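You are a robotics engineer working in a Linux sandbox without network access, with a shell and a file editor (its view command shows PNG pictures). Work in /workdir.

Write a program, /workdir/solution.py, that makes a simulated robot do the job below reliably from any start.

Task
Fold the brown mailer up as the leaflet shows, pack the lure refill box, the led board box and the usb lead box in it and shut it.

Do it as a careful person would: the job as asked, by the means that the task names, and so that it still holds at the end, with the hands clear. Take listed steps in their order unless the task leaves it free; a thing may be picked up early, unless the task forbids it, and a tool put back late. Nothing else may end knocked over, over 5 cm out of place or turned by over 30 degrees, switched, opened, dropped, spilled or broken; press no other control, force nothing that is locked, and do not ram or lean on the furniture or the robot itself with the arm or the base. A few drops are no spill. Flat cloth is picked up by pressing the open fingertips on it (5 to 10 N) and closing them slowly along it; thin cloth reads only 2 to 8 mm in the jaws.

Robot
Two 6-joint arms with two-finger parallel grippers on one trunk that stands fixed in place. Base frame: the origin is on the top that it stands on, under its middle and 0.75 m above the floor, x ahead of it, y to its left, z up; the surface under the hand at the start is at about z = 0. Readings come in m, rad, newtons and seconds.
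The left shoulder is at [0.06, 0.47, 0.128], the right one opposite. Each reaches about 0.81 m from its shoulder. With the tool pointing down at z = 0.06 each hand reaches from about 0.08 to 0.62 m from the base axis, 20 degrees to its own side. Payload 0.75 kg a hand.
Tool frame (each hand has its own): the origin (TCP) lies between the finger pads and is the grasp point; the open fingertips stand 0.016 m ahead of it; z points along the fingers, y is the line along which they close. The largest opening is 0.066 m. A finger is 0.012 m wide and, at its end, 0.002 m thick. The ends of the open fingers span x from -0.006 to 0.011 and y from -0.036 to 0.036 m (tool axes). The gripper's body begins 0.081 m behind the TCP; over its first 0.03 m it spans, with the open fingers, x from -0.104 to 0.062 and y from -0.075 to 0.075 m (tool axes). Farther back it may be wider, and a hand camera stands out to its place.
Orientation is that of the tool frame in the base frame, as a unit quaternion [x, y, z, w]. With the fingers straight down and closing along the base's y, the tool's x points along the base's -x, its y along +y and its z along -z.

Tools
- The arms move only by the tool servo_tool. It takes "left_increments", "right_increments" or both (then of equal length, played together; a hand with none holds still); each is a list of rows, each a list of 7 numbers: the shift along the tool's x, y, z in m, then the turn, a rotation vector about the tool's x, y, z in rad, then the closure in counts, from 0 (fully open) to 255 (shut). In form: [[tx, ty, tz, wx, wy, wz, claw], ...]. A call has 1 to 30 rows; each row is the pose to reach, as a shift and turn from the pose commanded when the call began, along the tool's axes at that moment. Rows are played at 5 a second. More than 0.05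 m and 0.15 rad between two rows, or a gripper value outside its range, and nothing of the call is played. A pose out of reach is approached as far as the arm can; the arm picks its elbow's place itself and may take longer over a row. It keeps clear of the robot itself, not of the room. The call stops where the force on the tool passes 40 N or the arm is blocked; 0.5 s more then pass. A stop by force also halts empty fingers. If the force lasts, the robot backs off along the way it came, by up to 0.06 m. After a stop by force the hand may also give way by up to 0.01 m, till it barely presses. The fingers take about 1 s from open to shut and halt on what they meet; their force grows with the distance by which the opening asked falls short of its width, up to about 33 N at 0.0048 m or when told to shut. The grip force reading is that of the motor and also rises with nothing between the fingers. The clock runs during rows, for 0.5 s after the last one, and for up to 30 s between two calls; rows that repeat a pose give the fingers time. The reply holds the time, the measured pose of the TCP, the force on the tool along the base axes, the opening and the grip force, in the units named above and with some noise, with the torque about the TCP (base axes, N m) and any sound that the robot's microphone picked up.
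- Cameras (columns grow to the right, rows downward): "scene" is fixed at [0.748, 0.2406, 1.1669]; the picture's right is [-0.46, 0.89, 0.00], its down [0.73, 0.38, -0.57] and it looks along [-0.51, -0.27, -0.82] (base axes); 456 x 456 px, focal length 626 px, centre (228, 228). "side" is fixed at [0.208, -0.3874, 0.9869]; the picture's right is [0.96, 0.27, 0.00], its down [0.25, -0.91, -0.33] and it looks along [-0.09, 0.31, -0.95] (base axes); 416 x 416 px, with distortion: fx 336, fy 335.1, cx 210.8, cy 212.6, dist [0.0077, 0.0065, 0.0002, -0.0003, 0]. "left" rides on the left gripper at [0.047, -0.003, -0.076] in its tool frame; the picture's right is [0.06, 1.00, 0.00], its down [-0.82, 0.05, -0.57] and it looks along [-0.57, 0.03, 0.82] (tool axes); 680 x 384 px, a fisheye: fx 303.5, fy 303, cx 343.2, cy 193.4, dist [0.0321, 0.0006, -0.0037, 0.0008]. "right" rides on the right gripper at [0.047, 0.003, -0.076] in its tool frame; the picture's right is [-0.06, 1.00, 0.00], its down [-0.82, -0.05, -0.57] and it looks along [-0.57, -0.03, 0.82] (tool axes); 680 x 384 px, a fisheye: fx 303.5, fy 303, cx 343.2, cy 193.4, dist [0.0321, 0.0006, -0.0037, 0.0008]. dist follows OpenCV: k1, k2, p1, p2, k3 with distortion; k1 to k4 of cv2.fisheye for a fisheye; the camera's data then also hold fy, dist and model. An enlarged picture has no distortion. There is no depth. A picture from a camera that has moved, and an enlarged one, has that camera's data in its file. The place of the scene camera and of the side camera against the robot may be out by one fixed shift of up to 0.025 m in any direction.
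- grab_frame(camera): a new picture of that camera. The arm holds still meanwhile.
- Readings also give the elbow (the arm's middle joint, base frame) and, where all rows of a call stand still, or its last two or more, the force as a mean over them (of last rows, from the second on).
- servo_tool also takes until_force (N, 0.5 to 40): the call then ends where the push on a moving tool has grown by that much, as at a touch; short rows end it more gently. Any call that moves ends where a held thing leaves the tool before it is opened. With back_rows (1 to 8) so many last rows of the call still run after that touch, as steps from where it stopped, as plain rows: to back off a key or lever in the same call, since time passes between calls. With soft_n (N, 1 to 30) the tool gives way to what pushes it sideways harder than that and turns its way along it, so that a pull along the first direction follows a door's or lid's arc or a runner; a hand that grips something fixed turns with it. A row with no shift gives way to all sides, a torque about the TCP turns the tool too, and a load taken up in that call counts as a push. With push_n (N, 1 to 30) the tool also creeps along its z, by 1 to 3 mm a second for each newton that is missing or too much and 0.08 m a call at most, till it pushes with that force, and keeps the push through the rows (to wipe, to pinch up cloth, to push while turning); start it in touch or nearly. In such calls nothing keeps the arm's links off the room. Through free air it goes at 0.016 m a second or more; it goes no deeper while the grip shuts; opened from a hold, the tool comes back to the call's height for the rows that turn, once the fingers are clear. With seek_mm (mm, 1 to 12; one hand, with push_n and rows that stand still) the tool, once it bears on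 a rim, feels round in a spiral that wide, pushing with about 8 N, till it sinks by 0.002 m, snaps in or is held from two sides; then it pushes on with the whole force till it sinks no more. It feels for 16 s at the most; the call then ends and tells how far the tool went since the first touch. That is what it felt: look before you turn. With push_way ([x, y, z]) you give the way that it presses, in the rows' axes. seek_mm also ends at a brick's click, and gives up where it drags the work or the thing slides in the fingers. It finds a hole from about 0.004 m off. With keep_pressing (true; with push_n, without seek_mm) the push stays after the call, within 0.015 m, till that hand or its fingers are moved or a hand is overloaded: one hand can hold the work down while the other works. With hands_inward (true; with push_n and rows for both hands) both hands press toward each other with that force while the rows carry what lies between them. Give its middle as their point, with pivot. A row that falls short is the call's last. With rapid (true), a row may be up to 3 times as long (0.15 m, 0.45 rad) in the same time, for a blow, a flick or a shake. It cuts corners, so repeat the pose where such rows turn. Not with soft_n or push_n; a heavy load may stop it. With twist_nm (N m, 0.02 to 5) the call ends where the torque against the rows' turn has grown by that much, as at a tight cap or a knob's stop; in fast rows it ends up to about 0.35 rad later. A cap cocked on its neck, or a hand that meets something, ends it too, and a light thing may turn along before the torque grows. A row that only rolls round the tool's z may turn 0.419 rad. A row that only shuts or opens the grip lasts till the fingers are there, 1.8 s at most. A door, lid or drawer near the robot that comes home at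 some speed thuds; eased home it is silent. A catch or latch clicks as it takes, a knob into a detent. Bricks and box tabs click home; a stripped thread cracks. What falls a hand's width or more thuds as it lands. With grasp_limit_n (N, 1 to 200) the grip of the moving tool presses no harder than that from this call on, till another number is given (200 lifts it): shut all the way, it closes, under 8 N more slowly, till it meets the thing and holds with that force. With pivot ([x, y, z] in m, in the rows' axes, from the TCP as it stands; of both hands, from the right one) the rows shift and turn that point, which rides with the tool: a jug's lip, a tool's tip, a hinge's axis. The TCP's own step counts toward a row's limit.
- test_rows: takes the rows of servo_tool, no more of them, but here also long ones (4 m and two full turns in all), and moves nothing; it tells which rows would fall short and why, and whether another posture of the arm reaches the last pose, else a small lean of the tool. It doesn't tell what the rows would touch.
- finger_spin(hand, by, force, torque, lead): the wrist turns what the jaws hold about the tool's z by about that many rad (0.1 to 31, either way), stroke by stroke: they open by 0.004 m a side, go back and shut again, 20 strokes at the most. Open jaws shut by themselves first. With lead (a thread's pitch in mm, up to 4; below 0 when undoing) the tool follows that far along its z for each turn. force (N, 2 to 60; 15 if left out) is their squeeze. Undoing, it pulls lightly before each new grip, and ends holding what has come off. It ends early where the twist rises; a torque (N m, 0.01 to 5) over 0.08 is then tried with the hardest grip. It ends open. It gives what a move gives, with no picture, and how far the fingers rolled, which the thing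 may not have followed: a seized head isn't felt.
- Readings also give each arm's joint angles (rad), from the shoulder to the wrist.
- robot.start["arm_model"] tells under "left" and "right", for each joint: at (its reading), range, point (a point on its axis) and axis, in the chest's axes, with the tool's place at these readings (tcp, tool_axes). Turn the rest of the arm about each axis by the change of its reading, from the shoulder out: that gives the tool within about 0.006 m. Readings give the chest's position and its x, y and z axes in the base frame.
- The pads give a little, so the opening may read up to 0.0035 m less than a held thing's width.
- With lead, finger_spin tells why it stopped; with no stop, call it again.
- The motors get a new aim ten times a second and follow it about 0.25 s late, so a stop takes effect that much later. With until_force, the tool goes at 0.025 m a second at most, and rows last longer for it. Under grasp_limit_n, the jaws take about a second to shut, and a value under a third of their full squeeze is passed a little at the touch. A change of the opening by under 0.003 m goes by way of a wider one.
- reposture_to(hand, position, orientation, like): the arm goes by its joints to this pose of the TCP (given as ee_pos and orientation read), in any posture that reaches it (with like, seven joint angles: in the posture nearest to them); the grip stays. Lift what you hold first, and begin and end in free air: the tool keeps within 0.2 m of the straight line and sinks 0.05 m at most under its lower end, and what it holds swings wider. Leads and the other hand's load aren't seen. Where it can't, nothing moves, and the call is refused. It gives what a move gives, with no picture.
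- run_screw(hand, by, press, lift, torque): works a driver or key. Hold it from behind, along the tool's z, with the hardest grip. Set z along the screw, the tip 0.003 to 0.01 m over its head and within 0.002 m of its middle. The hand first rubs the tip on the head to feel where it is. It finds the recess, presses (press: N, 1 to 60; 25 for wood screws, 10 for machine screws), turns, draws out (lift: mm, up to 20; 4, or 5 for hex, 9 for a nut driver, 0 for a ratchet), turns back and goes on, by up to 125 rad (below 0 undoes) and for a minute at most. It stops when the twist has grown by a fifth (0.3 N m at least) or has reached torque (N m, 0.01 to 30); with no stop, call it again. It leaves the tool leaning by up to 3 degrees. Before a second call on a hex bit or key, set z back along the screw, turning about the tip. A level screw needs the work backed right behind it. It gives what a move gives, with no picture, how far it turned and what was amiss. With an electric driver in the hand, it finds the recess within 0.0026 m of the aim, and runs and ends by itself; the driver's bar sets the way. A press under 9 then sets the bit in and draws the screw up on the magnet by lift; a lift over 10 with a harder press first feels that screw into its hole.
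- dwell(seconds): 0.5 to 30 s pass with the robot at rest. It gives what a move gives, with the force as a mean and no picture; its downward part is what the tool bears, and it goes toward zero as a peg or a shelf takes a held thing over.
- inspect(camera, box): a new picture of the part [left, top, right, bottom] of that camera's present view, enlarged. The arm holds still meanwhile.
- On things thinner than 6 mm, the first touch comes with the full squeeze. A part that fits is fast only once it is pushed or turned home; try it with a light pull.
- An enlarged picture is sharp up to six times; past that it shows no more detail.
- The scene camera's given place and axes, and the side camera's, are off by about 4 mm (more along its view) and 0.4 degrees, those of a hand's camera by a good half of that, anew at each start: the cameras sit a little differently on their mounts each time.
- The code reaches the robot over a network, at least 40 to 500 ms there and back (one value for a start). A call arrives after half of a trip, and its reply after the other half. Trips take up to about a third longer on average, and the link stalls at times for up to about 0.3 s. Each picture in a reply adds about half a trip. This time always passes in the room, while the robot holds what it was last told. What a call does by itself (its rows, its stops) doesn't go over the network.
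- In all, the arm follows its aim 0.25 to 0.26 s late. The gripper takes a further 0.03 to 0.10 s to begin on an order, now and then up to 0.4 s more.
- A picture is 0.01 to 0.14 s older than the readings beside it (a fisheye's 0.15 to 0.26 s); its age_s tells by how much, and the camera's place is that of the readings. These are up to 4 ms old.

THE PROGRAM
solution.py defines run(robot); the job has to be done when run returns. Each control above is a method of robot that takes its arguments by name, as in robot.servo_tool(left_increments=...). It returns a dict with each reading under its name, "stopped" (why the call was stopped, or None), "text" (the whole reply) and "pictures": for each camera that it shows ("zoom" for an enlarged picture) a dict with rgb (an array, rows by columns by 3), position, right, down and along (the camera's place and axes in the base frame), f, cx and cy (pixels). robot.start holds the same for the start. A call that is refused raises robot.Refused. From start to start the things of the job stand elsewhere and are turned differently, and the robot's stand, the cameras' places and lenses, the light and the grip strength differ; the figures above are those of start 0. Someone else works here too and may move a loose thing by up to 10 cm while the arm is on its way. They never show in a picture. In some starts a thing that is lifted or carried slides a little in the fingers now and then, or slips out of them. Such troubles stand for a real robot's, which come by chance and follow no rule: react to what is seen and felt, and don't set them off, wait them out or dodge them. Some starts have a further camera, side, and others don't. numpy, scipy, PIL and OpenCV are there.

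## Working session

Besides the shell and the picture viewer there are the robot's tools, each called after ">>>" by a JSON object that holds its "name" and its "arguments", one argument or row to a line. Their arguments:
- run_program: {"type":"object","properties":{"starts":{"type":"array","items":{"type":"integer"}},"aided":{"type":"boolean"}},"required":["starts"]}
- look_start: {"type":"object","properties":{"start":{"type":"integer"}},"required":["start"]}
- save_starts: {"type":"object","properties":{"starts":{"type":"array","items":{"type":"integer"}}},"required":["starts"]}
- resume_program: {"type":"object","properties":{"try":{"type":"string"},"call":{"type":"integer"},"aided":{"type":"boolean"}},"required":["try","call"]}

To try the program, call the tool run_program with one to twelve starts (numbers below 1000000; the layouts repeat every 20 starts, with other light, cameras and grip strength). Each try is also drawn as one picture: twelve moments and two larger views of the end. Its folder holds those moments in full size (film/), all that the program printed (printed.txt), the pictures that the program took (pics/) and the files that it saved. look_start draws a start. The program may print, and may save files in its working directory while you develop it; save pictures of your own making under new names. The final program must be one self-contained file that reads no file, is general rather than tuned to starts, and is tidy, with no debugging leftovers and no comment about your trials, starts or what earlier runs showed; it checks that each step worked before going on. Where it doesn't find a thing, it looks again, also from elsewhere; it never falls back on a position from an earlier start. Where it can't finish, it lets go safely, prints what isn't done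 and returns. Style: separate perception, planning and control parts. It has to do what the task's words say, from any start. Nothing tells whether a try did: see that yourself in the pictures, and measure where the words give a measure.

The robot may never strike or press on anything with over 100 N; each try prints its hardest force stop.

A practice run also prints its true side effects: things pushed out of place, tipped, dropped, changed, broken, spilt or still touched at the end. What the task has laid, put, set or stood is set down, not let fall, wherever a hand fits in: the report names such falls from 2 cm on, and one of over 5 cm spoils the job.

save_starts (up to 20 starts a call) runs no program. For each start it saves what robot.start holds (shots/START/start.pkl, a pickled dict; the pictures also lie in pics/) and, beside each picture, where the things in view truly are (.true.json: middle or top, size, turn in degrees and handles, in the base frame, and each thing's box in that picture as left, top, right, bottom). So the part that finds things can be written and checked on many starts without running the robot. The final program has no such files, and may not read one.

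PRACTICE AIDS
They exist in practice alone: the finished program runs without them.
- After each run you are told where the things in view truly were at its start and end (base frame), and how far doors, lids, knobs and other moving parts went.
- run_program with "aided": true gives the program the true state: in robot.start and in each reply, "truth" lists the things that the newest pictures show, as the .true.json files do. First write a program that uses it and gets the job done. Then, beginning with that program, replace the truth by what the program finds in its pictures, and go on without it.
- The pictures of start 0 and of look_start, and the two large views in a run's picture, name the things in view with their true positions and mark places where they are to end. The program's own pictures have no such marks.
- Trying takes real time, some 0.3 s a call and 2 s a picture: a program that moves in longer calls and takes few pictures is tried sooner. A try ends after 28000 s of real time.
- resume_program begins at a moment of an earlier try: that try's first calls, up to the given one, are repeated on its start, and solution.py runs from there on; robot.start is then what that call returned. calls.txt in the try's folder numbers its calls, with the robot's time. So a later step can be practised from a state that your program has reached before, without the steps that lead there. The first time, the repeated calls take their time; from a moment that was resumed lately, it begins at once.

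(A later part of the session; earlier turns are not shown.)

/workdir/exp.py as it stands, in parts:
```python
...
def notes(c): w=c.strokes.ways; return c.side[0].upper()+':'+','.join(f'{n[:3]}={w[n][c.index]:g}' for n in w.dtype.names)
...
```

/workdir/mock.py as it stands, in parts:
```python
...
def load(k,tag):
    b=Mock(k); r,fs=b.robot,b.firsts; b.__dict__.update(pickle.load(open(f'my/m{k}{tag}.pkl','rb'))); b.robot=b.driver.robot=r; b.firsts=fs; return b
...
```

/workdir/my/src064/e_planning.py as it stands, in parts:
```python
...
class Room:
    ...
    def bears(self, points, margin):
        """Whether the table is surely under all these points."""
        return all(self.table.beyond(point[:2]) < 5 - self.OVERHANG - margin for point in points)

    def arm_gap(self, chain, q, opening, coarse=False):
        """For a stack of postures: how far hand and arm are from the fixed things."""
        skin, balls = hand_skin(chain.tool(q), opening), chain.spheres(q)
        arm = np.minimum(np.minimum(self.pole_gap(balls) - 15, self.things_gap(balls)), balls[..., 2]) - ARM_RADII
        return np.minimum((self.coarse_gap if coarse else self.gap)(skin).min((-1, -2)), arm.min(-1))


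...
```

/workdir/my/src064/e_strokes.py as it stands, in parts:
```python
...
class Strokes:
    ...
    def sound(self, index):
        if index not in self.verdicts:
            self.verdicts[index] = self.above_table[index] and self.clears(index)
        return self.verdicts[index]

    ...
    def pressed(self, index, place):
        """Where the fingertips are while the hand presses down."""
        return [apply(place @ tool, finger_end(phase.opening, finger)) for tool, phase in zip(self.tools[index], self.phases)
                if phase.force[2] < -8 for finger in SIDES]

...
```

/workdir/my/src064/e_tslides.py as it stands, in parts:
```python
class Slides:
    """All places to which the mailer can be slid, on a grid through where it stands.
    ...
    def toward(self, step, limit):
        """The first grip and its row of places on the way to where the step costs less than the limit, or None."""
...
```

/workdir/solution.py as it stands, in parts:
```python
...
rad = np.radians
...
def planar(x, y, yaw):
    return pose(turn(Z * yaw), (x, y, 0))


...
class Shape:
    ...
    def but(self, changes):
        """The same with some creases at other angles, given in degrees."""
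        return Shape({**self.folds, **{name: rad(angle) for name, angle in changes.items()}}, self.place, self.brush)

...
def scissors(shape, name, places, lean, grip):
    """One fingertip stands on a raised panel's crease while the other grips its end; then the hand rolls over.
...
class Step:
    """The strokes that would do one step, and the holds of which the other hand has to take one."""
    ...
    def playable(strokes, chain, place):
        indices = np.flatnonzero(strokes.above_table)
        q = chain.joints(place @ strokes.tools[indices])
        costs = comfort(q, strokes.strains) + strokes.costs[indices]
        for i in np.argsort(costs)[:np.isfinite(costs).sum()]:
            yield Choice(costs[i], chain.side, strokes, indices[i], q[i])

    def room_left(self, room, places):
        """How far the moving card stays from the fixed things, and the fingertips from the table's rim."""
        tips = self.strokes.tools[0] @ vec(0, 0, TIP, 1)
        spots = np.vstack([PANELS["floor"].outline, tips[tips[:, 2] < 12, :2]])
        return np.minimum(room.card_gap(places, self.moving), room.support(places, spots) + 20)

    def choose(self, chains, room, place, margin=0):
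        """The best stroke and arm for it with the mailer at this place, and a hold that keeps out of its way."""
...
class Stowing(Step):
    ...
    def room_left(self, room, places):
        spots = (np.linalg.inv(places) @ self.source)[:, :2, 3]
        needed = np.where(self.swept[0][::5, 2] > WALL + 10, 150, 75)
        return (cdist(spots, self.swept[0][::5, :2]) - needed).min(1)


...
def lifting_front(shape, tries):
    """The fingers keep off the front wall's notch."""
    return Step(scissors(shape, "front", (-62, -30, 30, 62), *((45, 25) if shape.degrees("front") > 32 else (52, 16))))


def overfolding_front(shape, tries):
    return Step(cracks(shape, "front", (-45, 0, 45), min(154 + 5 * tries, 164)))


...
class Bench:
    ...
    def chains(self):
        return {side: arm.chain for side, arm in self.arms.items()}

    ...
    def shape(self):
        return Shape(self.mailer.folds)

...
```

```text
truly, at the start (base frame, m): brown mailer middle [0.172, 0.097, 0.002], turned -118.0 degrees; lure refill box middle [0.183, -0.223, 0.02], turned 96.0 degrees; brown mailer inside top [0.176, 0.095, 0.003], turned -118.0 degrees; led board box middle [0.096, -0.238, 0.02], turned 100.0 degrees; usb lead box middle [0.009, -0.252, 0.021], turned 103.0 degrees; brown mailer left inner wall middle [0.265, 0.268, 0.002], turned to 0.0 degrees (shut 90.0, open 0.0); brown mailer left wall top middle [0.248, 0.238, 0.002], turned to 0.0 degrees (shut 90.0, open 0.0); brown mailer left outer wall middle [0.232, 0.207, 0.002], turned to -0.0 degrees (shut 90.0, open 0.0); brown mailer left back ear middle [0.303, 0.157, 0.002], turned to 0.0 degrees (shut 90.0, open 0.0); brown mailer left front ear middle [0.151, 0.24, 0.002], turned to -0.0 degrees (shut 90.0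, open 0.0); brown mailer left lid wing middle [0.376, 0.107, 0.002], turned to 0.0 degrees (shut 90.0, open 0.0); spares board middle [0.096, -0.238, 0.006], turned 100.0 degrees
truly, at the end (base frame, m): brown mailer middle [0.346, 0.054, 0.002], turned 112.0 degrees; lure refill box middle [0.345, 0.052, 0.011], turned 22.0 degrees; brown mailer inside top [0.342, 0.052, 0.003], turned 112.0 degrees; led board box middle [0.343, 0.047, 0.027], turned 22.0 degrees; usb lead box middle [0.347, 0.052, 0.044], turned 22.0 degrees; spares board middle [0.096, -0.238, 0.006], turned 100.0 degrees; brown mailer right wall top middle [0.312, 0.137, 0.065], turned to 82.3 degrees (shut 90.0, open 0.0); brown mailer right outer wall middle [0.311, 0.14, 0.033], turned to 89.6 degrees (shut 90.0, open 0.0); brown mailer right inner wall middle [0.314, 0.134, 0.034], turned to 97.0 degrees (shut 90.0, open 0.0); brown mailer right back ear middle [0.284, 0.125, 0.031], turned to 89.5 degrees (shut 90.0, open 0.0)
truly, parts that move: brown mailer left inner wall turns from 90 (shut) to 0 (open) degrees: 0 at the start, 0 to 109.9 on the way, 96.6 at the end; brown mailer left wall top turns from 90 (shut) to 0 (open) degrees: 0 at the start, 0 to 83.2 on the way, 82.7 at the end; brown mailer left outer wall turns from 90 (shut) to 0 (open) degrees: -0 at the start, -16.5 to 90.5 on the way, 89.6 at the end; brown mailer left back ear turns from 90 (shut) to 0 (open) degrees: 0 at the start, -20.5 to 170.7 on the way, 89.5 at the end; brown mailer left front ear turns from 90 (shut) to 0 (open) degrees: -0 at the start, -10.6 to 168.4 on the way, 89.5 at the end; brown mailer left lid wing turns from 90 (shut) to 0 (open) degrees: 0 at the start, -2.5 to 161.1 on the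 way, 94.5 at the end; brown mailer front wall turns from 90 (shut) to 0 (open) degrees: 0 at the start, 0 to 140.1 on the way, 89.1 at the end; brown mailer right inner wall turns from 90 (shut) to 0 (open) degrees: 0 at the start, -0.8 to 104.7 on the way, 97 at the end
Tried to pry up the front: its crease rests at 4 degrees.
Tried to pry up the front: its crease rests at 6 degrees.
Tried to pry up the front: its crease rests at 6 degrees.
Tried to lift the front: its crease rests at 25 degrees.
Tried to lift the front: its crease rests at 46 degrees.
Tried to lift the front: its crease rests at 69 degrees.
Tried to overfold the front: its crease rests at 83 degrees.
Tried to lift the back: its crease rests at 37 degrees.
Tried to overfold the back: its crease rests at 84 degrees.
Tried to overfold the back: its crease rests at 86 degrees.
Tried to fold the left back ear: its crease rests at 77 degrees.
Tried to fold the left back ear: its crease rests at 96 degrees.
Tried to fold the left front ear: its crease rests at -3 degrees.
Tried to fold the left back ear: its crease rests at 90 degrees.
Tried to fold the right back ear: its crease rests at 90 degrees.
Tried to fold the right front ear: its crease rests at 93 degrees.
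Tried to right the back: its crease rests at 87 degrees.
Tried to roll the left inner: its crease rests at 106 degrees.
Tried to seat the left top: its crease rests at 80 degrees.
Tried to roll the right inner: its crease rests at 100 degrees.
Tried to fold the right wing: its crease rests at 17 degrees.
Tried to fold the right wing: its crease rests at 102 degrees.
Held up: an arm finds no way out.
Tried to fold the left wing: its crease rests at 92 degrees.
Tried to fold the tuck: its crease rests at 45 degrees.
Tried to close the lid: its crease rests at 88 degrees.
The mailer is folded up, packed and shut.

start 57: the program ran to its end; ended at 1059 s after 498 calls; force stops 2, the hardest at 44 N; side effects: none; picture: runs/064_start57/film.png
truly, at the start (base frame, m): brown mailer middle [0.159, 0.157, 0.002], turned -81.0 degrees; lure refill box middle [0.175, -0.261, 0.02], turned -74.0 degrees; brown mailer inside top [0.163, 0.158, 0.003], turned -81.0 degrees; led board box middle [0.258, -0.232, 0.02], turned -71.0 degrees; usb lead box middle [0.341, -0.202, 0.021], turned -67.0 degrees; spares board middle [0.258, -0.232, 0.006], turned -71.0 degrees; brown mailer right back ear middle [0.262, 0.056, 0.002], turned to 0.0 degrees (shut 90.0, open 0.0); brown mailer right lid wing middle [0.347, 0.079, 0.002], turned to 0.0 degrees (shut 90.0, open 0.0); brown mailer right outer wall middle [0.177, 0.033, 0.002], turned to -0.0 degrees (shut 90.0, open 0.0); brown mailer right wall top middle [0.183, -0.001, 0.002], turned to 0.0 degrees (shut 90.0, open 0.0); brown mailer back wall middle [0.246, 0.17, 0.002], turned to -0.0 degrees (shut 90.0, open 0.0); brown mailer right inner wall middle [0.188, -0.035, 0.002], turned to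 0.0 degrees (shut 90.0, open 0.0); brown mailer lid middle [0.331, 0.183, 0.002], turned to -0.0 degrees (shut 90.0, open 0.0); brown mailer tuck flap middle [0.413, 0.196, 0.002], turned to -0.0 degrees (shut 90.0, open 0.0); brown mailer right front ear middle [0.09, 0.03, 0.002], turned to -0.0 degrees (shut 90.0, open 0.0); mailer leaflet middle [0.58, 0.014, 0.133], turned -86.0 degrees
truly, at the end (base frame, m): brown mailer middle [0.263, 0.02, 0.002], turned 140.0 degrees; lure refill box middle [0.255, 0.015, 0.011], turned -131.0 degrees; brown mailer inside top [0.261, 0.017, 0.003], turned 140.0 degrees; led board box middle [0.256, 0.013, 0.027], turned -130.0 degrees; usb lead box middle [0.256, 0.014, 0.044], turned -131.0 degrees; brown mailer right wall top middle [0.194, 0.078, 0.065], turned to 80.7 degrees (shut 90.0, open 0.0); brown mailer right front ear middle [0.215, 0.102, 0.032], turned to 89.5 degrees (shut 90.0, open 0.0); brown mailer right outer wall middle [0.192, 0.08, 0.033], turned to 89.6 degrees (shut 90.0, open 0.0); brown mailer right inner wall middle [0.197, 0.075, 0.035], turned to 98.5 degrees (shut 90.0, open 0.0); brown mailer right lid wing middle [0.202, 0.07, 0.039], turned to 96.8 degrees (shut 90.0, open 0.0); spares board middle [0.258, -0.232, 0.006], turned -71.0 degrees; brown mailer right back ear middle [0.174, 0.054, 0.031], turned to 89.5 degrees (shut 90.0, open 0.0)
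truly, parts that move: brown mailer right back ear turns from 90 (shut) to 0 (open) degrees: 0 at the start, -41.9 to 167.5 on the way, 89.5 at the end; brown mailer right lid wing turns from 90 (shut) to 0 (open) degrees: 0 at the start, 0 to 162.6 on the way, 96.8 at the end; brown mailer right outer wall turns from 90 (shut) to 0 (open) degrees: -0 at the start, -0.1 to 90.4 on the way, 89.6 at the end; brown mailer right wall top turns from 90 (shut) to 0 (open) degrees: 0 at the start, -0.8 to 99 on the way, 80.7 at the end; brown mailer back wall turns from 90 (shut) to 0 (open) degrees: -0 at the start, -0.1 to 151.5 on the way, 91.2 at the end; brown mailer right inner wall turns from 90 (shut) to 0 (open) degrees: 0 at the start, -0.2 to 100 on the way, 98.5 at the end; brown mailer lid turns from 90 (shut) to 0 (open) degrees: -0 at the start, -3.3 to 91.3 on the way, 91.2 at the end; brown mailer tuck flap turns from 90 (shut) to 0 (open) degrees: -0 at the start, -0.2 to 115.5 on the way, 88.4 at the end
Tried to pry up the front: its crease rests at 14 degrees.
Tried to lift the front: its crease rests at 31 degrees.
Tried to lift the front: its crease rests at 51 degrees.
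Tried to lift the front: its crease rests at 51 degrees.
Tried to lift the front: its crease rests at 68 degrees.
Tried to overfold the front: its crease rests at 85 degrees.
Tried to lift the back: its crease rests at 38 degrees.
Tried to overfold the back: its crease rests at 89 degrees.
Tried to fold the left back ear: its crease rests at 88 degrees.
Tried to fold the right back ear: its crease rests at 93 degrees.
Tried to fold the left front ear: its crease rests at 92 degrees.
Tried to fold the right front ear: its crease rests at 93 degrees.
Tried to right the back: its crease rests at 92 degrees.
Tried to roll the left inner: its crease rests at 100 degrees.
Tried to roll the right inner: its crease rests at 100 degrees.
Tried to fold the right wing: its crease rests at 97 degrees.
Tried to fold the left wing: its crease rests at 66 degrees.
Tried to fold the left wing: its crease rests at 98 degrees.
Tried to fold the tuck: its crease rests at 43 degrees.
Tried to close the lid: its crease rests at 88 degrees.
The mailer is folded up, packed and shut.

start 62: the program ran to its end; ended at 1031 s after 523 calls; force stops 2, the hardest at 43 N; side effects: none; picture: runs/064_start62/film.png
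truly, at the start (base frame, m): brown mailer middle [0.231, 0.008, 0.002], turned -130.0 degrees; lure refill box middle [0.451, -0.34, 0.02], turned 81.0 degrees; brown mailer inside top [0.234, 0.006, 0.003], turned -130.0 degrees; led board box middle [0.363, -0.331, 0.02], turned 84.0 degrees; usb lead box middle [0.276, -0.323, 0.021], turned 88.0 degrees; brown mailer back wall middle [0.299, -0.048, 0.002], turned to -0.0 degrees (shut 90.0, open 0.0); brown mailer left back ear middle [0.371, 0.041, 0.002], turned to 0.0 degrees (shut 90.0, open 0.0); brown mailer left outer wall middle [0.311, 0.104, 0.002], turned to -0.0 degrees (shut 90.0, open 0.0); brown mailer lid middle [0.366, -0.103, 0.002], turned to -0.0 degrees (shut 90.0, open 0.0); brown mailer right back ear middle [0.225, -0.136, 0.002], turned to 0.0 degrees (shut 90.0, open 0.0); brown mailer front wall middle [0.164, 0.064, 0.002], turned to 0.0 degrees (shut 90.0, open 0.0); brown mailer left lid wing middle [0.433, -0.022, 0.002], turned to 0.0 degrees (shut 90.0, open 0.0); brown mailer left wall top middle [0.333, 0.131, 0.002], turned to 0.0 degrees (shut 90.0, open 0.0); brown mailer right outer wall middle [0.151, -0.088, 0.002], turned to -0.0 degrees (shut 90.0, open 0.0); brown mailer left front ear middle [0.238, 0.152, 0.002], turned to -0.0 degrees (shut 90.0, open 0.0); brown mailer right lid wing middle [0.299, -0.184, 0.002], turned to 0.0 degrees (shut 90.0, open 0.0)
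truly, at the end (base frame, m): brown mailer middle [0.256, -0.031, 0.002], turned 46.0 degrees; lure refill box middle [0.258, -0.036, 0.011], turned -44.0 degrees; brown mailer inside top [0.253, -0.029, 0.003], turned 46.0 degrees; led board box middle [0.255, -0.032, 0.027], turned -43.0 degrees; usb lead box middle [0.258, -0.034, 0.044], turned -44.0 degrees; brown mailer left wall top middle [0.194, -0.097, 0.065], turned to 80.1 degrees (shut 90.0, open 0.0); brown mailer left front ear middle [0.217, -0.119, 0.032], turned to 89.5 degrees (shut 90.0, open 0.0); brown mailer left outer wall middle [0.192, -0.099, 0.033], turned to 89.6 degrees (shut 90.0, open 0.0); brown mailer left inner wall middle [0.197, -0.094, 0.035], turned to 99.2 degrees (shut 90.0, open 0.0); brown mailer left lid wing middle [0.201, -0.089, 0.039], turned to 95.8 degrees (shut 90.0, open 0.0); brown mailer left back ear middle [0.172, -0.075, 0.031], turned to 89.5 degrees (shut 90.0, open 0.0); spares board middle [0.363, -0.331, 0.006], turned 84.0 degrees; brown mailer lid middle [0.256, -0.031, 0.062], turned to 91.2 degrees (shut 90.0, open 0.0)
truly, parts that move: brown mailer back wall turns from 90 (shut) to 0 (open) degrees: -0 at the start, -0.1 to 149.8 on the way, 91.2 at the end; brown mailer left back ear turns from 90 (shut) to 0 (open) degrees: 0 at the start, -34.2 to 171.3 on the way, 89.5 at the end; brown mailer left outer wall turns from 90 (shut) to 0 (open) degrees: -0 at the start, -16.9 to 90.5 on the way, 89.6 at the end; brown mailer lid turns from 90 (shut) to 0 (open) degrees: -0 at the start, -3.6 to 91.2 on the way, 91.2 at the end; brown mailer right back ear turns from 90 (shut) to 0 (open) degrees: 0 at the start, -34.2 to 172 on the way, 89.5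 at the end; brown mailer front wall turns from 90 (shut) to 0 (open) degrees: 0 at the start, 0 to 144 on the way, 89.1 at the end; brown mailer left lid wing turns from 90 (shut) to 0 (open) degrees: 0 at the start, 0 to 162.9 on the way, 95.8 at the end; brown mailer left wall top turns from 90 (shut) to 0 (open) degrees: 0 at the start, 0 to 98.6 on the way, 80.1 at the end
Tried to pry up the front: its crease rests at 13 degrees.
Tried to lift the front: its crease rests at 30 degrees.
Tried to lift the front: its crease rests at 47 degrees.
Tried to lift the front: its crease rests at 66 degrees.
Tried to overfold the front: its crease rests at 86 degrees.
Tried to lift the back: its crease rests at 0 degrees.
Tried to lift the back: its crease rests at 38 degrees.
Tried to overfold the back: its crease rests at 88 degrees.
Tried to fold the left back ear: its crease rests at 94 degrees.
Tried to fold the right back ear: its crease rests at 72 degrees.
Tried to fold the right back ear: its crease rests at 100 degrees.
Tried to fold the left front ear: its crease rests at 20 degrees.
Tried to fold the left front ear: its crease rests at 69 degrees.
Tried to fold the left front ear: its crease rests at 94 degrees.
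Tried to fold the right front ear: its crease rests at 93 degrees.
Tried to right the back: its crease rests at 83 degrees.
Tried to roll the right inner: its crease rests at 100 degrees.
Tried to roll the left inner: its crease rests at 100 degrees.
Tried to fold the left wing: its crease rests at 96 degrees.
Tried to fold the right wing: its crease rests at 96 degrees.
Tried to fold the tuck: its crease rests at 44 degrees.
Tried to close the lid: its crease rests at 89 degrees.
The mailer is folded up, packed and shut.

start 68: the program ran to its end; ended at 1678 s after 1001 calls; force stops 7, the hardest at 48 N; side effects: none; picture: runs/064_start68/film.png
truly, at the start (base frame, m): brown mailer middle [0.206, -0.016, 0.002], turned -109.0 degrees; lure refill box middle [0.133, -0.321, 0.02], turned -94.0 degrees; brown mailer inside top [0.21, -0.018, 0.003], turned -109.0 degrees; led board box middle [0.221, -0.322, 0.02], turned -91.0 degrees; usb lead box middle [0.309, -0.323, 0.021], turned -87.0 degrees; spares board middle [0.221, -0.322, 0.006], turned -91.0 degrees; brown mailer right lid wing middle [0.337, -0.172, 0.002], turned to 0.0 degrees (shut 90.0, open 0.0); brown mailer right back ear middle [0.251, -0.153, 0.002], turned to 0.0 degrees (shut 90.0, open 0.0); brown mailer right inner wall middle [0.143, -0.2, 0.002], turned to 0.0 degrees (shut 90.0, open 0.0); brown mailer right wall top middle [0.154, -0.168, 0.002], turned to 0.0 degrees (shut 90.0, open 0.0); brown mailer right outer wall middle [0.166, -0.135, 0.002], turned to -0.0 degrees (shut 90.0, open 0.0); brown mailer tuck flap middle [0.449, -0.099, 0.002], turned to -0.0 degrees (shut 90.0, open 0.0); brown mailer lid middle [0.371, -0.073, 0.002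], turned to -0.0 degrees (shut 90.0, open 0.0); brown mailer left inner wall middle [0.269, 0.167, 0.002], turned to 0.0 degrees (shut 90.0, open 0.0); brown mailer back wall middle [0.29, -0.045, 0.002], turned to -0.0 degrees (shut 90.0, open 0.0); brown mailer left wall top middle [0.258, 0.135, 0.002], turned to 0.0 degrees (shut 90.0, open 0.0)
truly, at the end (base frame, m): brown mailer middle [0.254, 0.136, 0.002], turned 81.0 degrees; lure refill box middle [0.133, -0.321, 0.02], turned -94.0 degrees; brown mailer inside top [0.25, 0.136, 0.003], turned 81.0 degrees; led board box middle [0.221, -0.322, 0.02], turned -91.0 degrees; usb lead box middle [0.309, -0.323, 0.021], turned -87.0 degrees; brown mailer right lid wing middle [0.209, 0.248, 0.12], turned to 17.1 degrees (shut 90.0, open 0.0); brown mailer tuck flap middle [0.177, 0.148, 0.201], turned to 0.0 degrees (shut 90.0, open 0.0); brown mailer right inner wall middle [0.27, 0.239, 0.071], turned to 75.1 degrees (shut 90.0, open 0.0); brown mailer right wall top middle [0.275, 0.266, 0.055], turned to 28.2 degrees (shut 90.0, open 0.0); brown mailer lid middle [0.186, 0.146, 0.119], turned to -0.5 degrees (shut 90.0, open 0.0); spares board middle [0.221, -0.322, 0.006], turned -91.0 degrees; brown mailer right back ear middle [0.234, 0.233, 0.034], turned to 82.4 degrees (shut 90.0, open 0.0); brown mailer right outer wall middle [0.272, 0.247, 0.027], turned to 52.3 degrees (shut 90.0, open 0.0); brown mailer right front ear middle [0.302, 0.22, 0.034], turned to 87.8 degrees (shut 90.0, open 0.0); brown mailer back wall middle [0.195, 0.145, 0.033], turned to 84.3 degrees (shut 90.0, open 0.0); brown mailer left lid wing middle [0.169, 0.043, 0.119], turned to 0.5 degrees (shut 90.0, open 0.0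)
truly, parts that move: brown mailer right lid wing turns from 90 (shut) to 0 (open) degrees: 0 at the start, -13.5 to 99.5 on the way, 17.1 at the end; brown mailer right back ear turns from 90 (shut) to 0 (open) degrees: 0 at the start, -43.9 to 151.9 on the way, 82.4 at the end; brown mailer right inner wall turns from 90 (shut) to 0 (open) degrees: 0 at the start, 0 to 125.2 on the way, 75.1 at the end; brown mailer right wall top turns from 90 (shut) to 0 (open) degrees: 0 at the start, -0.9 to 71.2 on the way, 28.2 at the end; brown mailer right outer wall turns from 90 (shut) to 0 (open) degrees: -0 at the start, -0.2 to 91.2 on the way, 52.3 at the end; brown mailer tuck flap turns from 90 (shut) to 0 (open) degrees: -0 at the start, -0 to 0.1 on the way, 0 at the end; brown mailer lid turns from 90 (shut) to 0 (open) degrees: -0 at the start, -2.4 to 8.1 on the way, -0.5 at the end; brown mailer left inner wall turns from 90 (shut) to 0 (open) degrees: 0 at the start, -0.4 to 0.9 on the way, 0.2 at the end
rease rests at 66 degrees.
Tried to overfold the front: its crease rests at 84 degrees.
Tried to lift the back: its crease rests at 41 degrees.
Tried to overfold the back: its crease rests at 91 degrees.
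Tried to fold the left back ear: its crease rests at 92 degrees.
Tried to fold the left front ear: its crease rests at 98 degrees.
Tried to fold the right back ear: its crease rests at 81 degrees.
Tried to fold the right front ear: its crease rests at 94 degrees.
Tried to unfold the right wing: its crease rests at 3 degrees.
Tried to right the back: its crease rests at 92 degrees.
Tried to roll the right inner: its crease rests at 58 degrees.
Tried to roll the right inner: its crease rests at 58 degrees.
Tried to roll the right inner: its crease rests at 54 degrees.
Tried to roll the right inner: its crease rests at 70 degrees.
Tried to roll the right inner: its crease rests at 72 degrees.
Tried to roll the right inner: its crease rests at 75 degrees.
Tried to roll the right inner: its crease rests at 80 degrees.
Tried to roll the right inner: its crease rests at 81 degrees.
Tried to roll the right inner: its crease rests at 66 degrees.
Tried to roll the right inner: its crease rests at 78 degrees.
Tried to roll the right inner: its crease rests at 74 degrees.
Tried to roll the right inner: its crease rests at 74 degrees.
Tried to roll the right inner: its crease rests at 74 degrees.
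Tried to roll the right inner: its crease rests at 72 degrees.
Tried to roll the right inner: its crease rests at 72 degrees.
Tried to roll the right inner: its crease rests at 71 degrees.
Tried to roll the right inner: its crease rests at 72 degrees.
Tried to roll the right inner: its crease rests at 74 degrees.
Tried to roll the right inner: its crease rests at 83 degrees.
Tried to roll the right inner: its crease rests at 84 degrees.
Tried to roll the right inner: its crease rests at 70 degrees.
Tried to roll the right inner: its crease rests at 76 degrees.
Tried to roll the right inner: its crease rests at 76 degrees.
Tried to roll the right inner: its crease rests at 64 degrees.
Held up: after 1650 seconds it is still due to roll the left inner.
Held up: after 1650 seconds it is still due to roll the left inner.
Held up: after 1650 seconds it is still due to roll the left inner.
Held up: after 1650 seconds it is still due to roll the left inner.
Not done: fold up the mailer's walls; pack the lure refill box; pack the led board box; pack the usb lead box; shut the mailer.

start 71: the program ran to its end; ended at 1732 s after 828 calls; force stops 5, the hardest at 47 N; side effects: none; picture: runs/064_start71/film.png
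truly, at the start (base frame, m): brown mailer middle [0.242, 0.095, 0.002], turned -63.0 degrees; lure refill box middle [0.35, -0.252, 0.02], turned 128.0 degrees; brown mailer inside top [0.246, 0.097, 0.003], turned -63.0 degrees; led board box middle [0.284, -0.311, 0.02], turned 132.0 degrees; usb lead box middle [0.218, -0.37, 0.021], turned 135.0 degrees; brown mailer right outer wall middle [0.299, -0.016, 0.002], turned to -0.0 degrees (shut 90.0, open 0.0); brown mailer right wall top middle [0.315, -0.047, 0.002], turned to 0.0 degrees (shut 90.0, open 0.0); brown mailer right front ear middle [0.218, -0.047, 0.002], turned to -0.0 degrees (shut 90.0, open 0.0); brown mailer right back ear middle [0.372, 0.032, 0.002], turned to 0.0 degrees (shut 90.0, open 0.0); brown mailer right inner wall middle [0.331, -0.078, 0.002], turned to 0.0 degrees (shut 90.0, open 0.0); brown mailer front wall middle [0.164, 0.055, 0.002], turned to 0.0 degrees (shut 90.0, open 0.0); brown mailer back wall middle [0.32, 0.135, 0.002], turned to -0.0 degrees (shut 90.0, open 0.0); brown mailer right lid wing middle [0.446, 0.081, 0.002], turned to 0.0 degrees (shut 90.0, open 0.0); brown mailer lid middle [0.397, 0.174, 0.002], turned to -0.0 degrees (shut 90.0, open 0.0); spares board middle [0.284, -0.311, 0.006], turned 132.0 degrees; brown mailer left outer wall middle [0.185, 0.206, 0.002], turned to -0.0 degrees (shut 90.0, open 0.0)
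truly, at the end (base frame, m): brown mailer middle [0.409, -0.016, 0.002], turned 74.0 degrees; lure refill box middle [0.401, -0.016, 0.011], turned -16.0 degrees; brown mailer inside top [0.405, -0.015, 0.003], turned 74.0 degrees; led board box middle [0.402, -0.019, 0.027], turned 164.0 degrees; usb lead box middle [0.407, -0.022, 0.044], turned 165.0 degrees; spares board middle [0.284, -0.311, 0.006], turned 132.0 degrees
truly, parts that move: brown mailer right outer wall turns from 90 (shut) to 0 (open) degrees: -0 at the start, -1.9 to 90.5 on the way, 12.4 at the end; brown mailer right wall top turns from 90 (shut) to 0 (open) degrees: 0 at the start, -0.6 to 79.6 on the way, 21.5 at the end; brown mailer right front ear turns from 90 (shut) to 0 (open) degrees: -0 at the start, -3.7 to 167.8 on the way, 91.2 at the end; brown mailer right back ear turns from 90 (shut) to 0 (open) degrees: 0 at the start, -58.4 to 170.9 on the way, 92.1 at the end; brown mailer right inner wall turns from 90 (shut) to 0 (open) degrees: 0 at the start, -1.2 to 132.5 on the way, 76.4 at the end; brown mailer front wall turns from 90 (shut) to 0 (open) degrees: 0 at the start, 0 to 136.5 on the way, 88.4 at the end; brown mailer back wall turns from 90 (shut) to 0 (open) degrees: -0 at the start, -0.3 to 156.2 on the way, 91.2 at the end; brown mailer right lid wing turns from 90 (shut) to 0 (open) degrees: 0 at the start, 0 to 164.8 on the way, 93.6 at the end
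Tried to pry up the front: its crease rests at 16 degrees.
Tried to lift the front: its crease rests at 31 degrees.
Tried to lift the front: its crease rests at 49 degrees.
Tried to lift the front: its crease rests at 65 degrees.
Tried to overfold the front: its crease rests at 65 degrees.
Tried to overfold the front: its crease rests at 80 degrees.
Tried to lift the back: its crease rests at 41 degrees.
Tried to overfold the back: its crease rests at 94 degrees.
Tried to fold the left back ear: its crease rests at -28 degrees.
Tried to fold the left back ear: its crease rests at 12 degrees.
Tried to fold the left back ear: its crease rests at 93 degrees.
Tried to fold the right back ear: its crease rests at 93 degrees.
Tried to fold the left front ear: its crease rests at 92 degrees.
Tried to fold the right front ear: its crease rests at 92 degrees.
Tried to right the back: its crease rests at 93 degrees.
Tried to roll the right inner: its crease rests at 52 degrees.
Tried to roll the right inner: its crease rests at 59 degrees.
Tried to roll the right inner: its crease rests at 113 degrees.
Tried to seat the right top: its crease rests at 55 degrees.
Tried to seat the right top: its crease rests at 53 degrees.
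Tried to roll the left inner: its crease rests at 100 degrees.
Tried to roll the right inner: its crease rests at 52 degrees.
Tried to roll the right inner: its crease rests at 54 degrees.
Tried to roll the right inner: its crease rests at 63 degrees.
Tried to roll the right inner: its crease rests at 64 degrees.
Tried to roll the right inner: its crease rests at 64 degrees.
Held up: the mailer cannot be made out.
Held up: the mailer cannot be made out.
Tried to seat the right top: its crease rests at 87 degrees.
Tried to seat the right top: its crease rests at 87 degrees.
Tried to fold the left wing: its crease rests at 97 degrees.
Tried to fold the right wing: its crease rests at 94 degrees.
Tried to fold the tuck: its crease rests at 45 degrees.
Held up: the mailer cannot be made out.
Held up: after 1650 seconds it is still due to close the lid.
Not done: shut the mailer.

start 76: the program ran to its end; ended at 165 s after 92 calls; force stops 0; side effects: none; picture: runs/064_start76/film.png
truly, at the start (base frame, m): brown mailer middle [0.184, 0.079, 0.002], turned -71.0 degrees; lure refill box middle [0.264, -0.35, 0.02], turned -90.0 degrees; brown mailer inside top [0.187, 0.08, 0.003], turned -71.0 degrees; led board box middle [0.352, -0.344, 0.02], turned -86.0 degrees; usb lead box middle [0.44, -0.338, 0.021], turned -83.0 degrees; brown mailer right back ear middle [0.302, -0.002, 0.002], turned to 0.0 degrees (shut 90.0, open 0.0); brown mailer right outer wall middle [0.223, -0.04, 0.002], turned to -0.0 degrees (shut 90.0, open 0.0); brown mailer right lid wing middle [0.383, 0.035, 0.002], turned to 0.0 degrees (shut 90.0, open 0.0); brown mailer right wall top middle [0.235, -0.073, 0.002], turned to 0.0 degrees (shut 90.0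, open 0.0); brown mailer back wall middle [0.267, 0.107, 0.002], turned to -0.0 degrees (shut 90.0, open 0.0); brown mailer right inner wall middle [0.246, -0.105, 0.002], turned to 0.0 degrees (shut 90.0, open 0.0); brown mailer lid middle [0.349, 0.135, 0.002], turned to -0.0 degrees (shut 90.0, open 0.0); brown mailer right front ear middle [0.138, -0.058, 0.002], turned to -0.0 degrees (shut 90.0, open 0.0); brown mailer front wall middle [0.1, 0.051, 0.002], turned to 0.0 degrees (shut 90.0, open 0.0); brown mailer tuck flap middle [0.427, 0.161, 0.002], turned to -0.0 degrees (shut 90.0, open 0.0); brown mailer left back ear middle [0.229, 0.216, 0.002], turned to 0.0 degrees (shut 90.0, open 0.0)
truly, at the end (base frame, m): brown mailer middle [0.198, 0.081, 0.002], turned -68.0 degrees; lure refill box middle [0.264, -0.35, 0.02], turned -90.0 degrees; brown mailer inside top [0.202, 0.083, 0.003], turned -68.0 degrees; led board box middle [0.352, -0.344, 0.02], turned -86.0 degrees; usb lead box middle [0.44, -0.338, 0.021], turned -83.0 degrees; brown mailer left inner wall middle [0.127, 0.262, 0.003], turned to 1.0 degrees (shut 90.0, open 0.0); brown mailer left wall top middle [0.139, 0.23, 0.002], turned to 0.9 degrees (shut 90.0, open 0.0); brown mailer left front ear middle [0.083, 0.159, 0.023], turned to -0.6 degrees (shut 90.0, open 0.0); brown mailer left outer wall middle [0.152, 0.197, 0.002], turned to 0.0 degrees (shut 90.0, open 0.0); brown mailer left back ear middle [0.236, 0.22, 0.002], turned to 0.1 degrees (shut 90.0, open 0.0); brown mailer left lid wing middle [0.322, 0.244, 0.002], turned to 0.1 degrees (shut 90.0, open 0.0); brown mailer front wall middle [0.125, 0.052, 0.024], turned to 45.4 degrees (shut 90.0, open 0.0); brown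 mailer right front ear middle [0.169, -0.054, 0.023], turned to 0.1 degrees (shut 90.0, open 0.0)
truly, parts that move: brown mailer right back ear turns from 90 (shut) to 0 (open) degrees: 0 at the start, 0 to 1.1 on the way, 1 at the end; brown mailer right outer wall turns from 90 (shut) to 0 (open) degrees: -0 at the start, -0 to 0.9 on the way, 0.2 at the end; brown mailer right lid wing turns from 90 (shut) to 0 (open) degrees: 0 at the start, 0 to 1 on the way, 1 at the end; brown mailer right wall top turns from 90 (shut) to 0 (open) degrees: 0 at the start, 0 to 0.2 on the way, 0.1 at the end; brown mailer back wall turns from 90 (shut) to 0 (open) degrees: -0 at the start, -0.6 to -0 on the way, -0 at the end; brown mailer right inner wall turns from 90 (shut) to 0 (open) degrees: 0 at the start, 0 to 0.1 on the way, 0.1 at the end; brown mailer lid turns from 90 (shut) to 0 (open) degrees: -0 at the start, -0 to 0.1 on the way, 0 at the end; brown mailer right front ear turns from 90 (shut) to 0 (open) degrees: -0 at the start, -0 to 0.1 on the way, 0.1 at the end
Tried to pry up the front: its crease rests at 0 degrees.
Tried to pry up the front: its crease rests at 14 degrees.
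Tried to lift the front: its crease rests at 26 degrees.
Tried to lift the front: its crease rests at 45 degrees.
Held up: the arms cannot get at the mailer to lift the front.
Held up: the arms cannot get at the mailer to lift the front.
Held up: the arms cannot get at the mailer to lift the front.
Held up: the arms cannot get at the mailer to lift the front.
Not done: fold up the mailer's walls; pack the lure refill box; pack the led board box; pack the usb lead box; shut the mailer.
```

```bash
cd /workdir; cp solution.py my/solution064.py; cat > /tmp/t4.py <<'EOF'
import sys; sys.path.insert(0,'/workdir')
from exp import *
P=builtins.print
f=sorted(glob.glob('runs/059_start56/st/*.pkl'),key=lambda f:int(os.path.basename(f)[:-4]))[0]
b,_=pickle.load(open(f,'rb')); P(xyt(b.mailer.place))
sh=b.shape.but({'front':45})
for pl in (b.mailer.place, b.mailer.place@planar(2.7,14,rad(3)), planar(198,81,rad(-68)), planar(203,83,rad(-67))):
    st=lifting_front(sh,2); p=st.choose(b.chains,b.room,pl)
    P(xyt(pl),'room',st.room_left(b.room,pl[None]),'playable',[len(list(Step.playable(st.strokes,c,pl))) for c in b.chains.values()],p and (round(p.cost,2),notes(p.work)))
    for lean in (38,30,22):
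        p=Step(scissors(sh,'front',(-62,-30,30,62),lean,25)).choose(b.chains,b.room,pl); P('   lean',lean,p and (round(p.cost,2),notes(p.work)))
    for a in (53,58,64):
        p=overfolding_front(sh.but({'front':a}),0).choose(b.chains,b.room,pl); P('   overfold from',a,p and (round(p.cost,2),notes(p.work)))
EOF
timeout 40 python3 /tmp/t4.py; grep -n '"front"' src/e_tslides.py
```

```text
[187.6  79.8 -71.4]
[187.6  79.8 -71.4] room [53.] playable [12, 8] None
   lean 38 None
   lean 30 None
   lean 22 None
   overfold from 53 None
   overfold from 58 (np.float64(0.43), 'R:alo=-45,asi=-16,fli=1')
   overfold from 64 (np.float64(0.0), 'L:alo=45,asi=0,fli=-1')
[201.8  81.7 -68.4] room [70.39] playable [12, 4] None
   lean 38 None
   lean 30 None
   lean 22 None
   overfold from 53 (np.float64(0.0), 'L:alo=-45,asi=0,fli=-1')
   overfold from 58 (np.float64(0.0), 'L:alo=-45,asi=0,fli=-1')
   overfold from 64 (np.float64(0.0), 'L:alo=-45,asi=0,fli=-1')
[198.  81. -68.] room [64.57] playable [12, 4] None
   lean 38 None
   lean 30 None
   lean 22 None
   overfold from 53 (np.float64(0.0), 'L:alo=-45,asi=0,fli=-1')
   overfold from 58 (np.float64(0.0), 'L:alo=-45,asi=0,fli=-1')
   overfold from 64 (np.float64(0.0), 'L:alo=-45,asi=0,fli=-1')
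[203.  83. -67.] room [70.39] playable [12, 4] None
   lean 38 None
   lean 30 None
   lean 22 None
   overfold from 53 (np.float64(0.0), 'L:alo=-45,asi=0,fli=-1')
   overfold from 58 (np.float64(0.0), 'L:alo=-45,asi=0,fli=-1')
   overfold from 64 (np.float64(0.0), 'L:alo=-45,asi=0,fli=-1')
22:        self.dragged = shape.degrees("front") < 44
41:            return [pinches(shape, "front", (-40, 40), [], (-30, 0, 30))]
```

View /workdir/runs/064_start52/film.png

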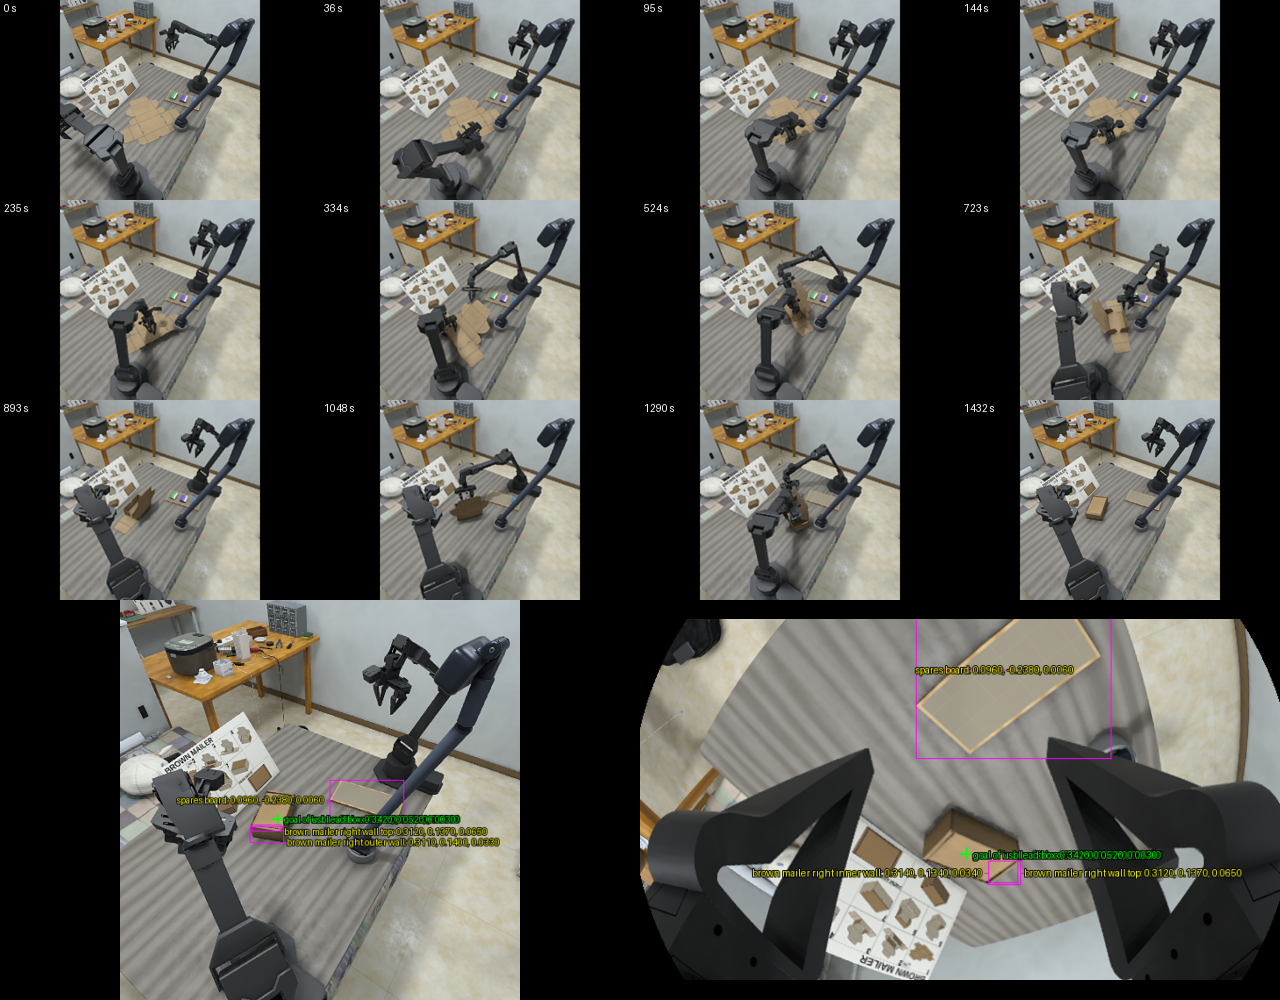

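```bash
cd /workdir; cat > /tmp/t5.py <<'EOF'
import sys; sys.path.insert(0,'/workdir')
from exp import *
P=builtins.print
f=sorted(glob.glob('runs/059_start56/st/*.pkl'),key=lambda f:int(os.path.basename(f)[:-4]))[0]
b,_=pickle.load(open(f,'rb')); pl=planar(202,82,rad(-68))
for a in (43,45,46,47,48,50,53):
    sh=b.shape.but({'front':a}); st=lifting_front(sh,2); s=st.strokes
    if a==45:
        for c in b.chains.values():
            for ch in Step.playable(s,c,pl): P(notes(ch),round(ch.cost,2),s.sound(ch.index),b.room.bears(s.pressed(ch.index,pl),0),round(b.room.arm_gap(c,ch.joints,s.openings,coarse=True).min()))
    S=Slides(sh,pl,b.chains,b.room,b.rng); w=S.toward(st,np.inf); P(a,S.dragged,w and (notes(w[0]),xyt(w[1][-1])),flush=True)
EOF
timeout 35 python3 /tmp/t5.py; sed -n 15,62p src/e_tslides.py
```

```text
43 True ('L:x=-40,y=20,azi=0,lea=0,rol=240', array([182., 222., -68.]))
L:alo=30,asi=0,fli=-1 0.0 True True -1
L:alo=62,asi=0,fli=-1 0.0 False True 10
L:alo=-30,asi=0,fli=-1 0.0 True True -6
L:alo=-62,asi=0,fli=-1 0.0 False True 5
L:alo=62,asi=-16,fli=-1 0.4 True True -3
L:alo=30,asi=-16,fli=-1 0.4 True True -4
L:alo=-30,asi=-16,fli=-1 0.44 True True 4
L:alo=-62,asi=16,fli=-1 0.57 False True -1
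L:alo=-62,asi=-16,fli=-1 0.62 False True 25
L:alo=-30,asi=16,fli=-1 0.67 False True -6
L:alo=30,asi=16,fli=-1 0.93 False True 5
L:alo=62,asi=16,fli=-1 1.46 False True 25
R:alo=-62,asi=-16,fli=-1 0.63 False True 25
R:alo=-62,asi=-16,fli=1 0.64 False True 25
R:alo=-30,asi=-16,fli=-1 0.83 True True 4
R:alo=-30,asi=-16,fli=1 0.88 False True 4
45 False None
46 False None
47 False None
48 False None
50 False None
53 False None
                  for at, low, high in zip(place[:2, 3], (0, -330), (480, 330)))
        x, y, yaw = np.meshgrid(xs, ys, heading(place) + np.arange(self.TURNS) * 2 * np.pi / self.TURNS, indexing="ij")
        self.places = stack_poses(spin(2, yaw), np.stack([x, y, 0 * x], -1)).reshape(-1, 4, 4)
        start = np.abs(self.places - place).sum((1, 2)).argmin()
        gaps, swung = (room.card_gap(self.places, card_points(shape.frames), swing) for swing in (0, 0.08))
        support = room.support(self.places, PANELS["floor"].outline)
        free = np.flatnonzero((gaps >= min(gaps[start] - 3, 12)) & (support >= min(support[start] - 3, 0)))
        self.dragged = shape.degrees("front") < 44
        self.grips = [(side, strokes, index) for strokes in self.handles(shape) for index in range(len(strokes.ways))
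                      if strokes.sound(index) for side in chains]
        nodes = np.full((len(self.grips) + 1, x.size), -1)
        nodes[-1, free] = 0
        for layer, (side, strokes, index) in zip(nodes, self.grips):
            q = chains[side].joints(self.places[free] @ strokes.tools[index, [0, 2], None])
            able = np.flatnonzero(joint_room(q).min(0) > 0.04)
            layer[free[able[room.arm_gap(chains[side], q[1, able], 30.0, coarse=True) > 10]]] = 0
        self.layers, self.cells = np.nonzero(nodes == 0)
        nodes[self.layers, self.cells] = np.arange(len(self.cells))
        self.resting = nodes[-1]
        graph = self.graph(nodes.reshape(-1, *x.shape), 1 + 2 * ramp(swung, 25, 5) + 12 * ramp(swung, 3, -20))
        self.lengths, self.before = csgraph.dijkstra(graph, directed=False, indices=self.resting[start], return_predecessors=True)

    def handles(self, shape):
        if self.dragged:
            return [presses(shape, (-40, 40), [20], 9, [0], range(0, 360, 120))]
        if shape.degrees("tuck") < 25:
            return [pinches(shape, "front", (-40, 40), [], (-30, 0, 30))]
        return [pinches(shape, ("outer", s), s * vec(2, 10), [], s * vec(40, 45), INNER_X - TOP_X + CARD) for s in SIDES]

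    def graph(self, nodes, tightness):
        """Edges between neighbouring places under one grip, and from each grip to the mailer at rest."""
        held, edges = nodes[:-1], []
        steps = list(itertools.product((-1, 0, 1), (-1, 0, 1), [0] if self.dragged else (-1, 0, 1)))
        for step in steps[len(steps) // 2 + 1:]:
            padded = np.pad(held, ((0, 0), (1, 1), (1, 1), (0, 0)), constant_values=-1)
            edges.append((np.roll(padded, step, (1, 2, 3))[:, 1:-1, 1:-1], self.STRIDE * np.linalg.norm(step)))
        costs = vec(*(self.REGRIP / 2 + 100 * strokes.costs[index] + 30 * self.rng.random() for _, strokes, index in self.grips))
        edges.append((np.broadcast_to(nodes[-1], held.shape), costs[:, None, None, None]))
        a, b, weights = [], [], []
        for neighbours, cost in edges:
            linked = (held >= 0) & (neighbours >= 0)
            a.append(held[linked])
            b.append(neighbours[linked])
            weights.append(np.broadcast_to(cost, held.shape)[linked] * tightness[self.cells[a[-1]]])
        return sparse.csr_matrix((np.concatenate(weights), (np.concatenate(a), np.concatenate(b))), (len(self.cells),) * 2)

    def toward(self, step, limit):
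        """The first grip and its row of places on the way to where the step costs less than the limit, or None."""
```

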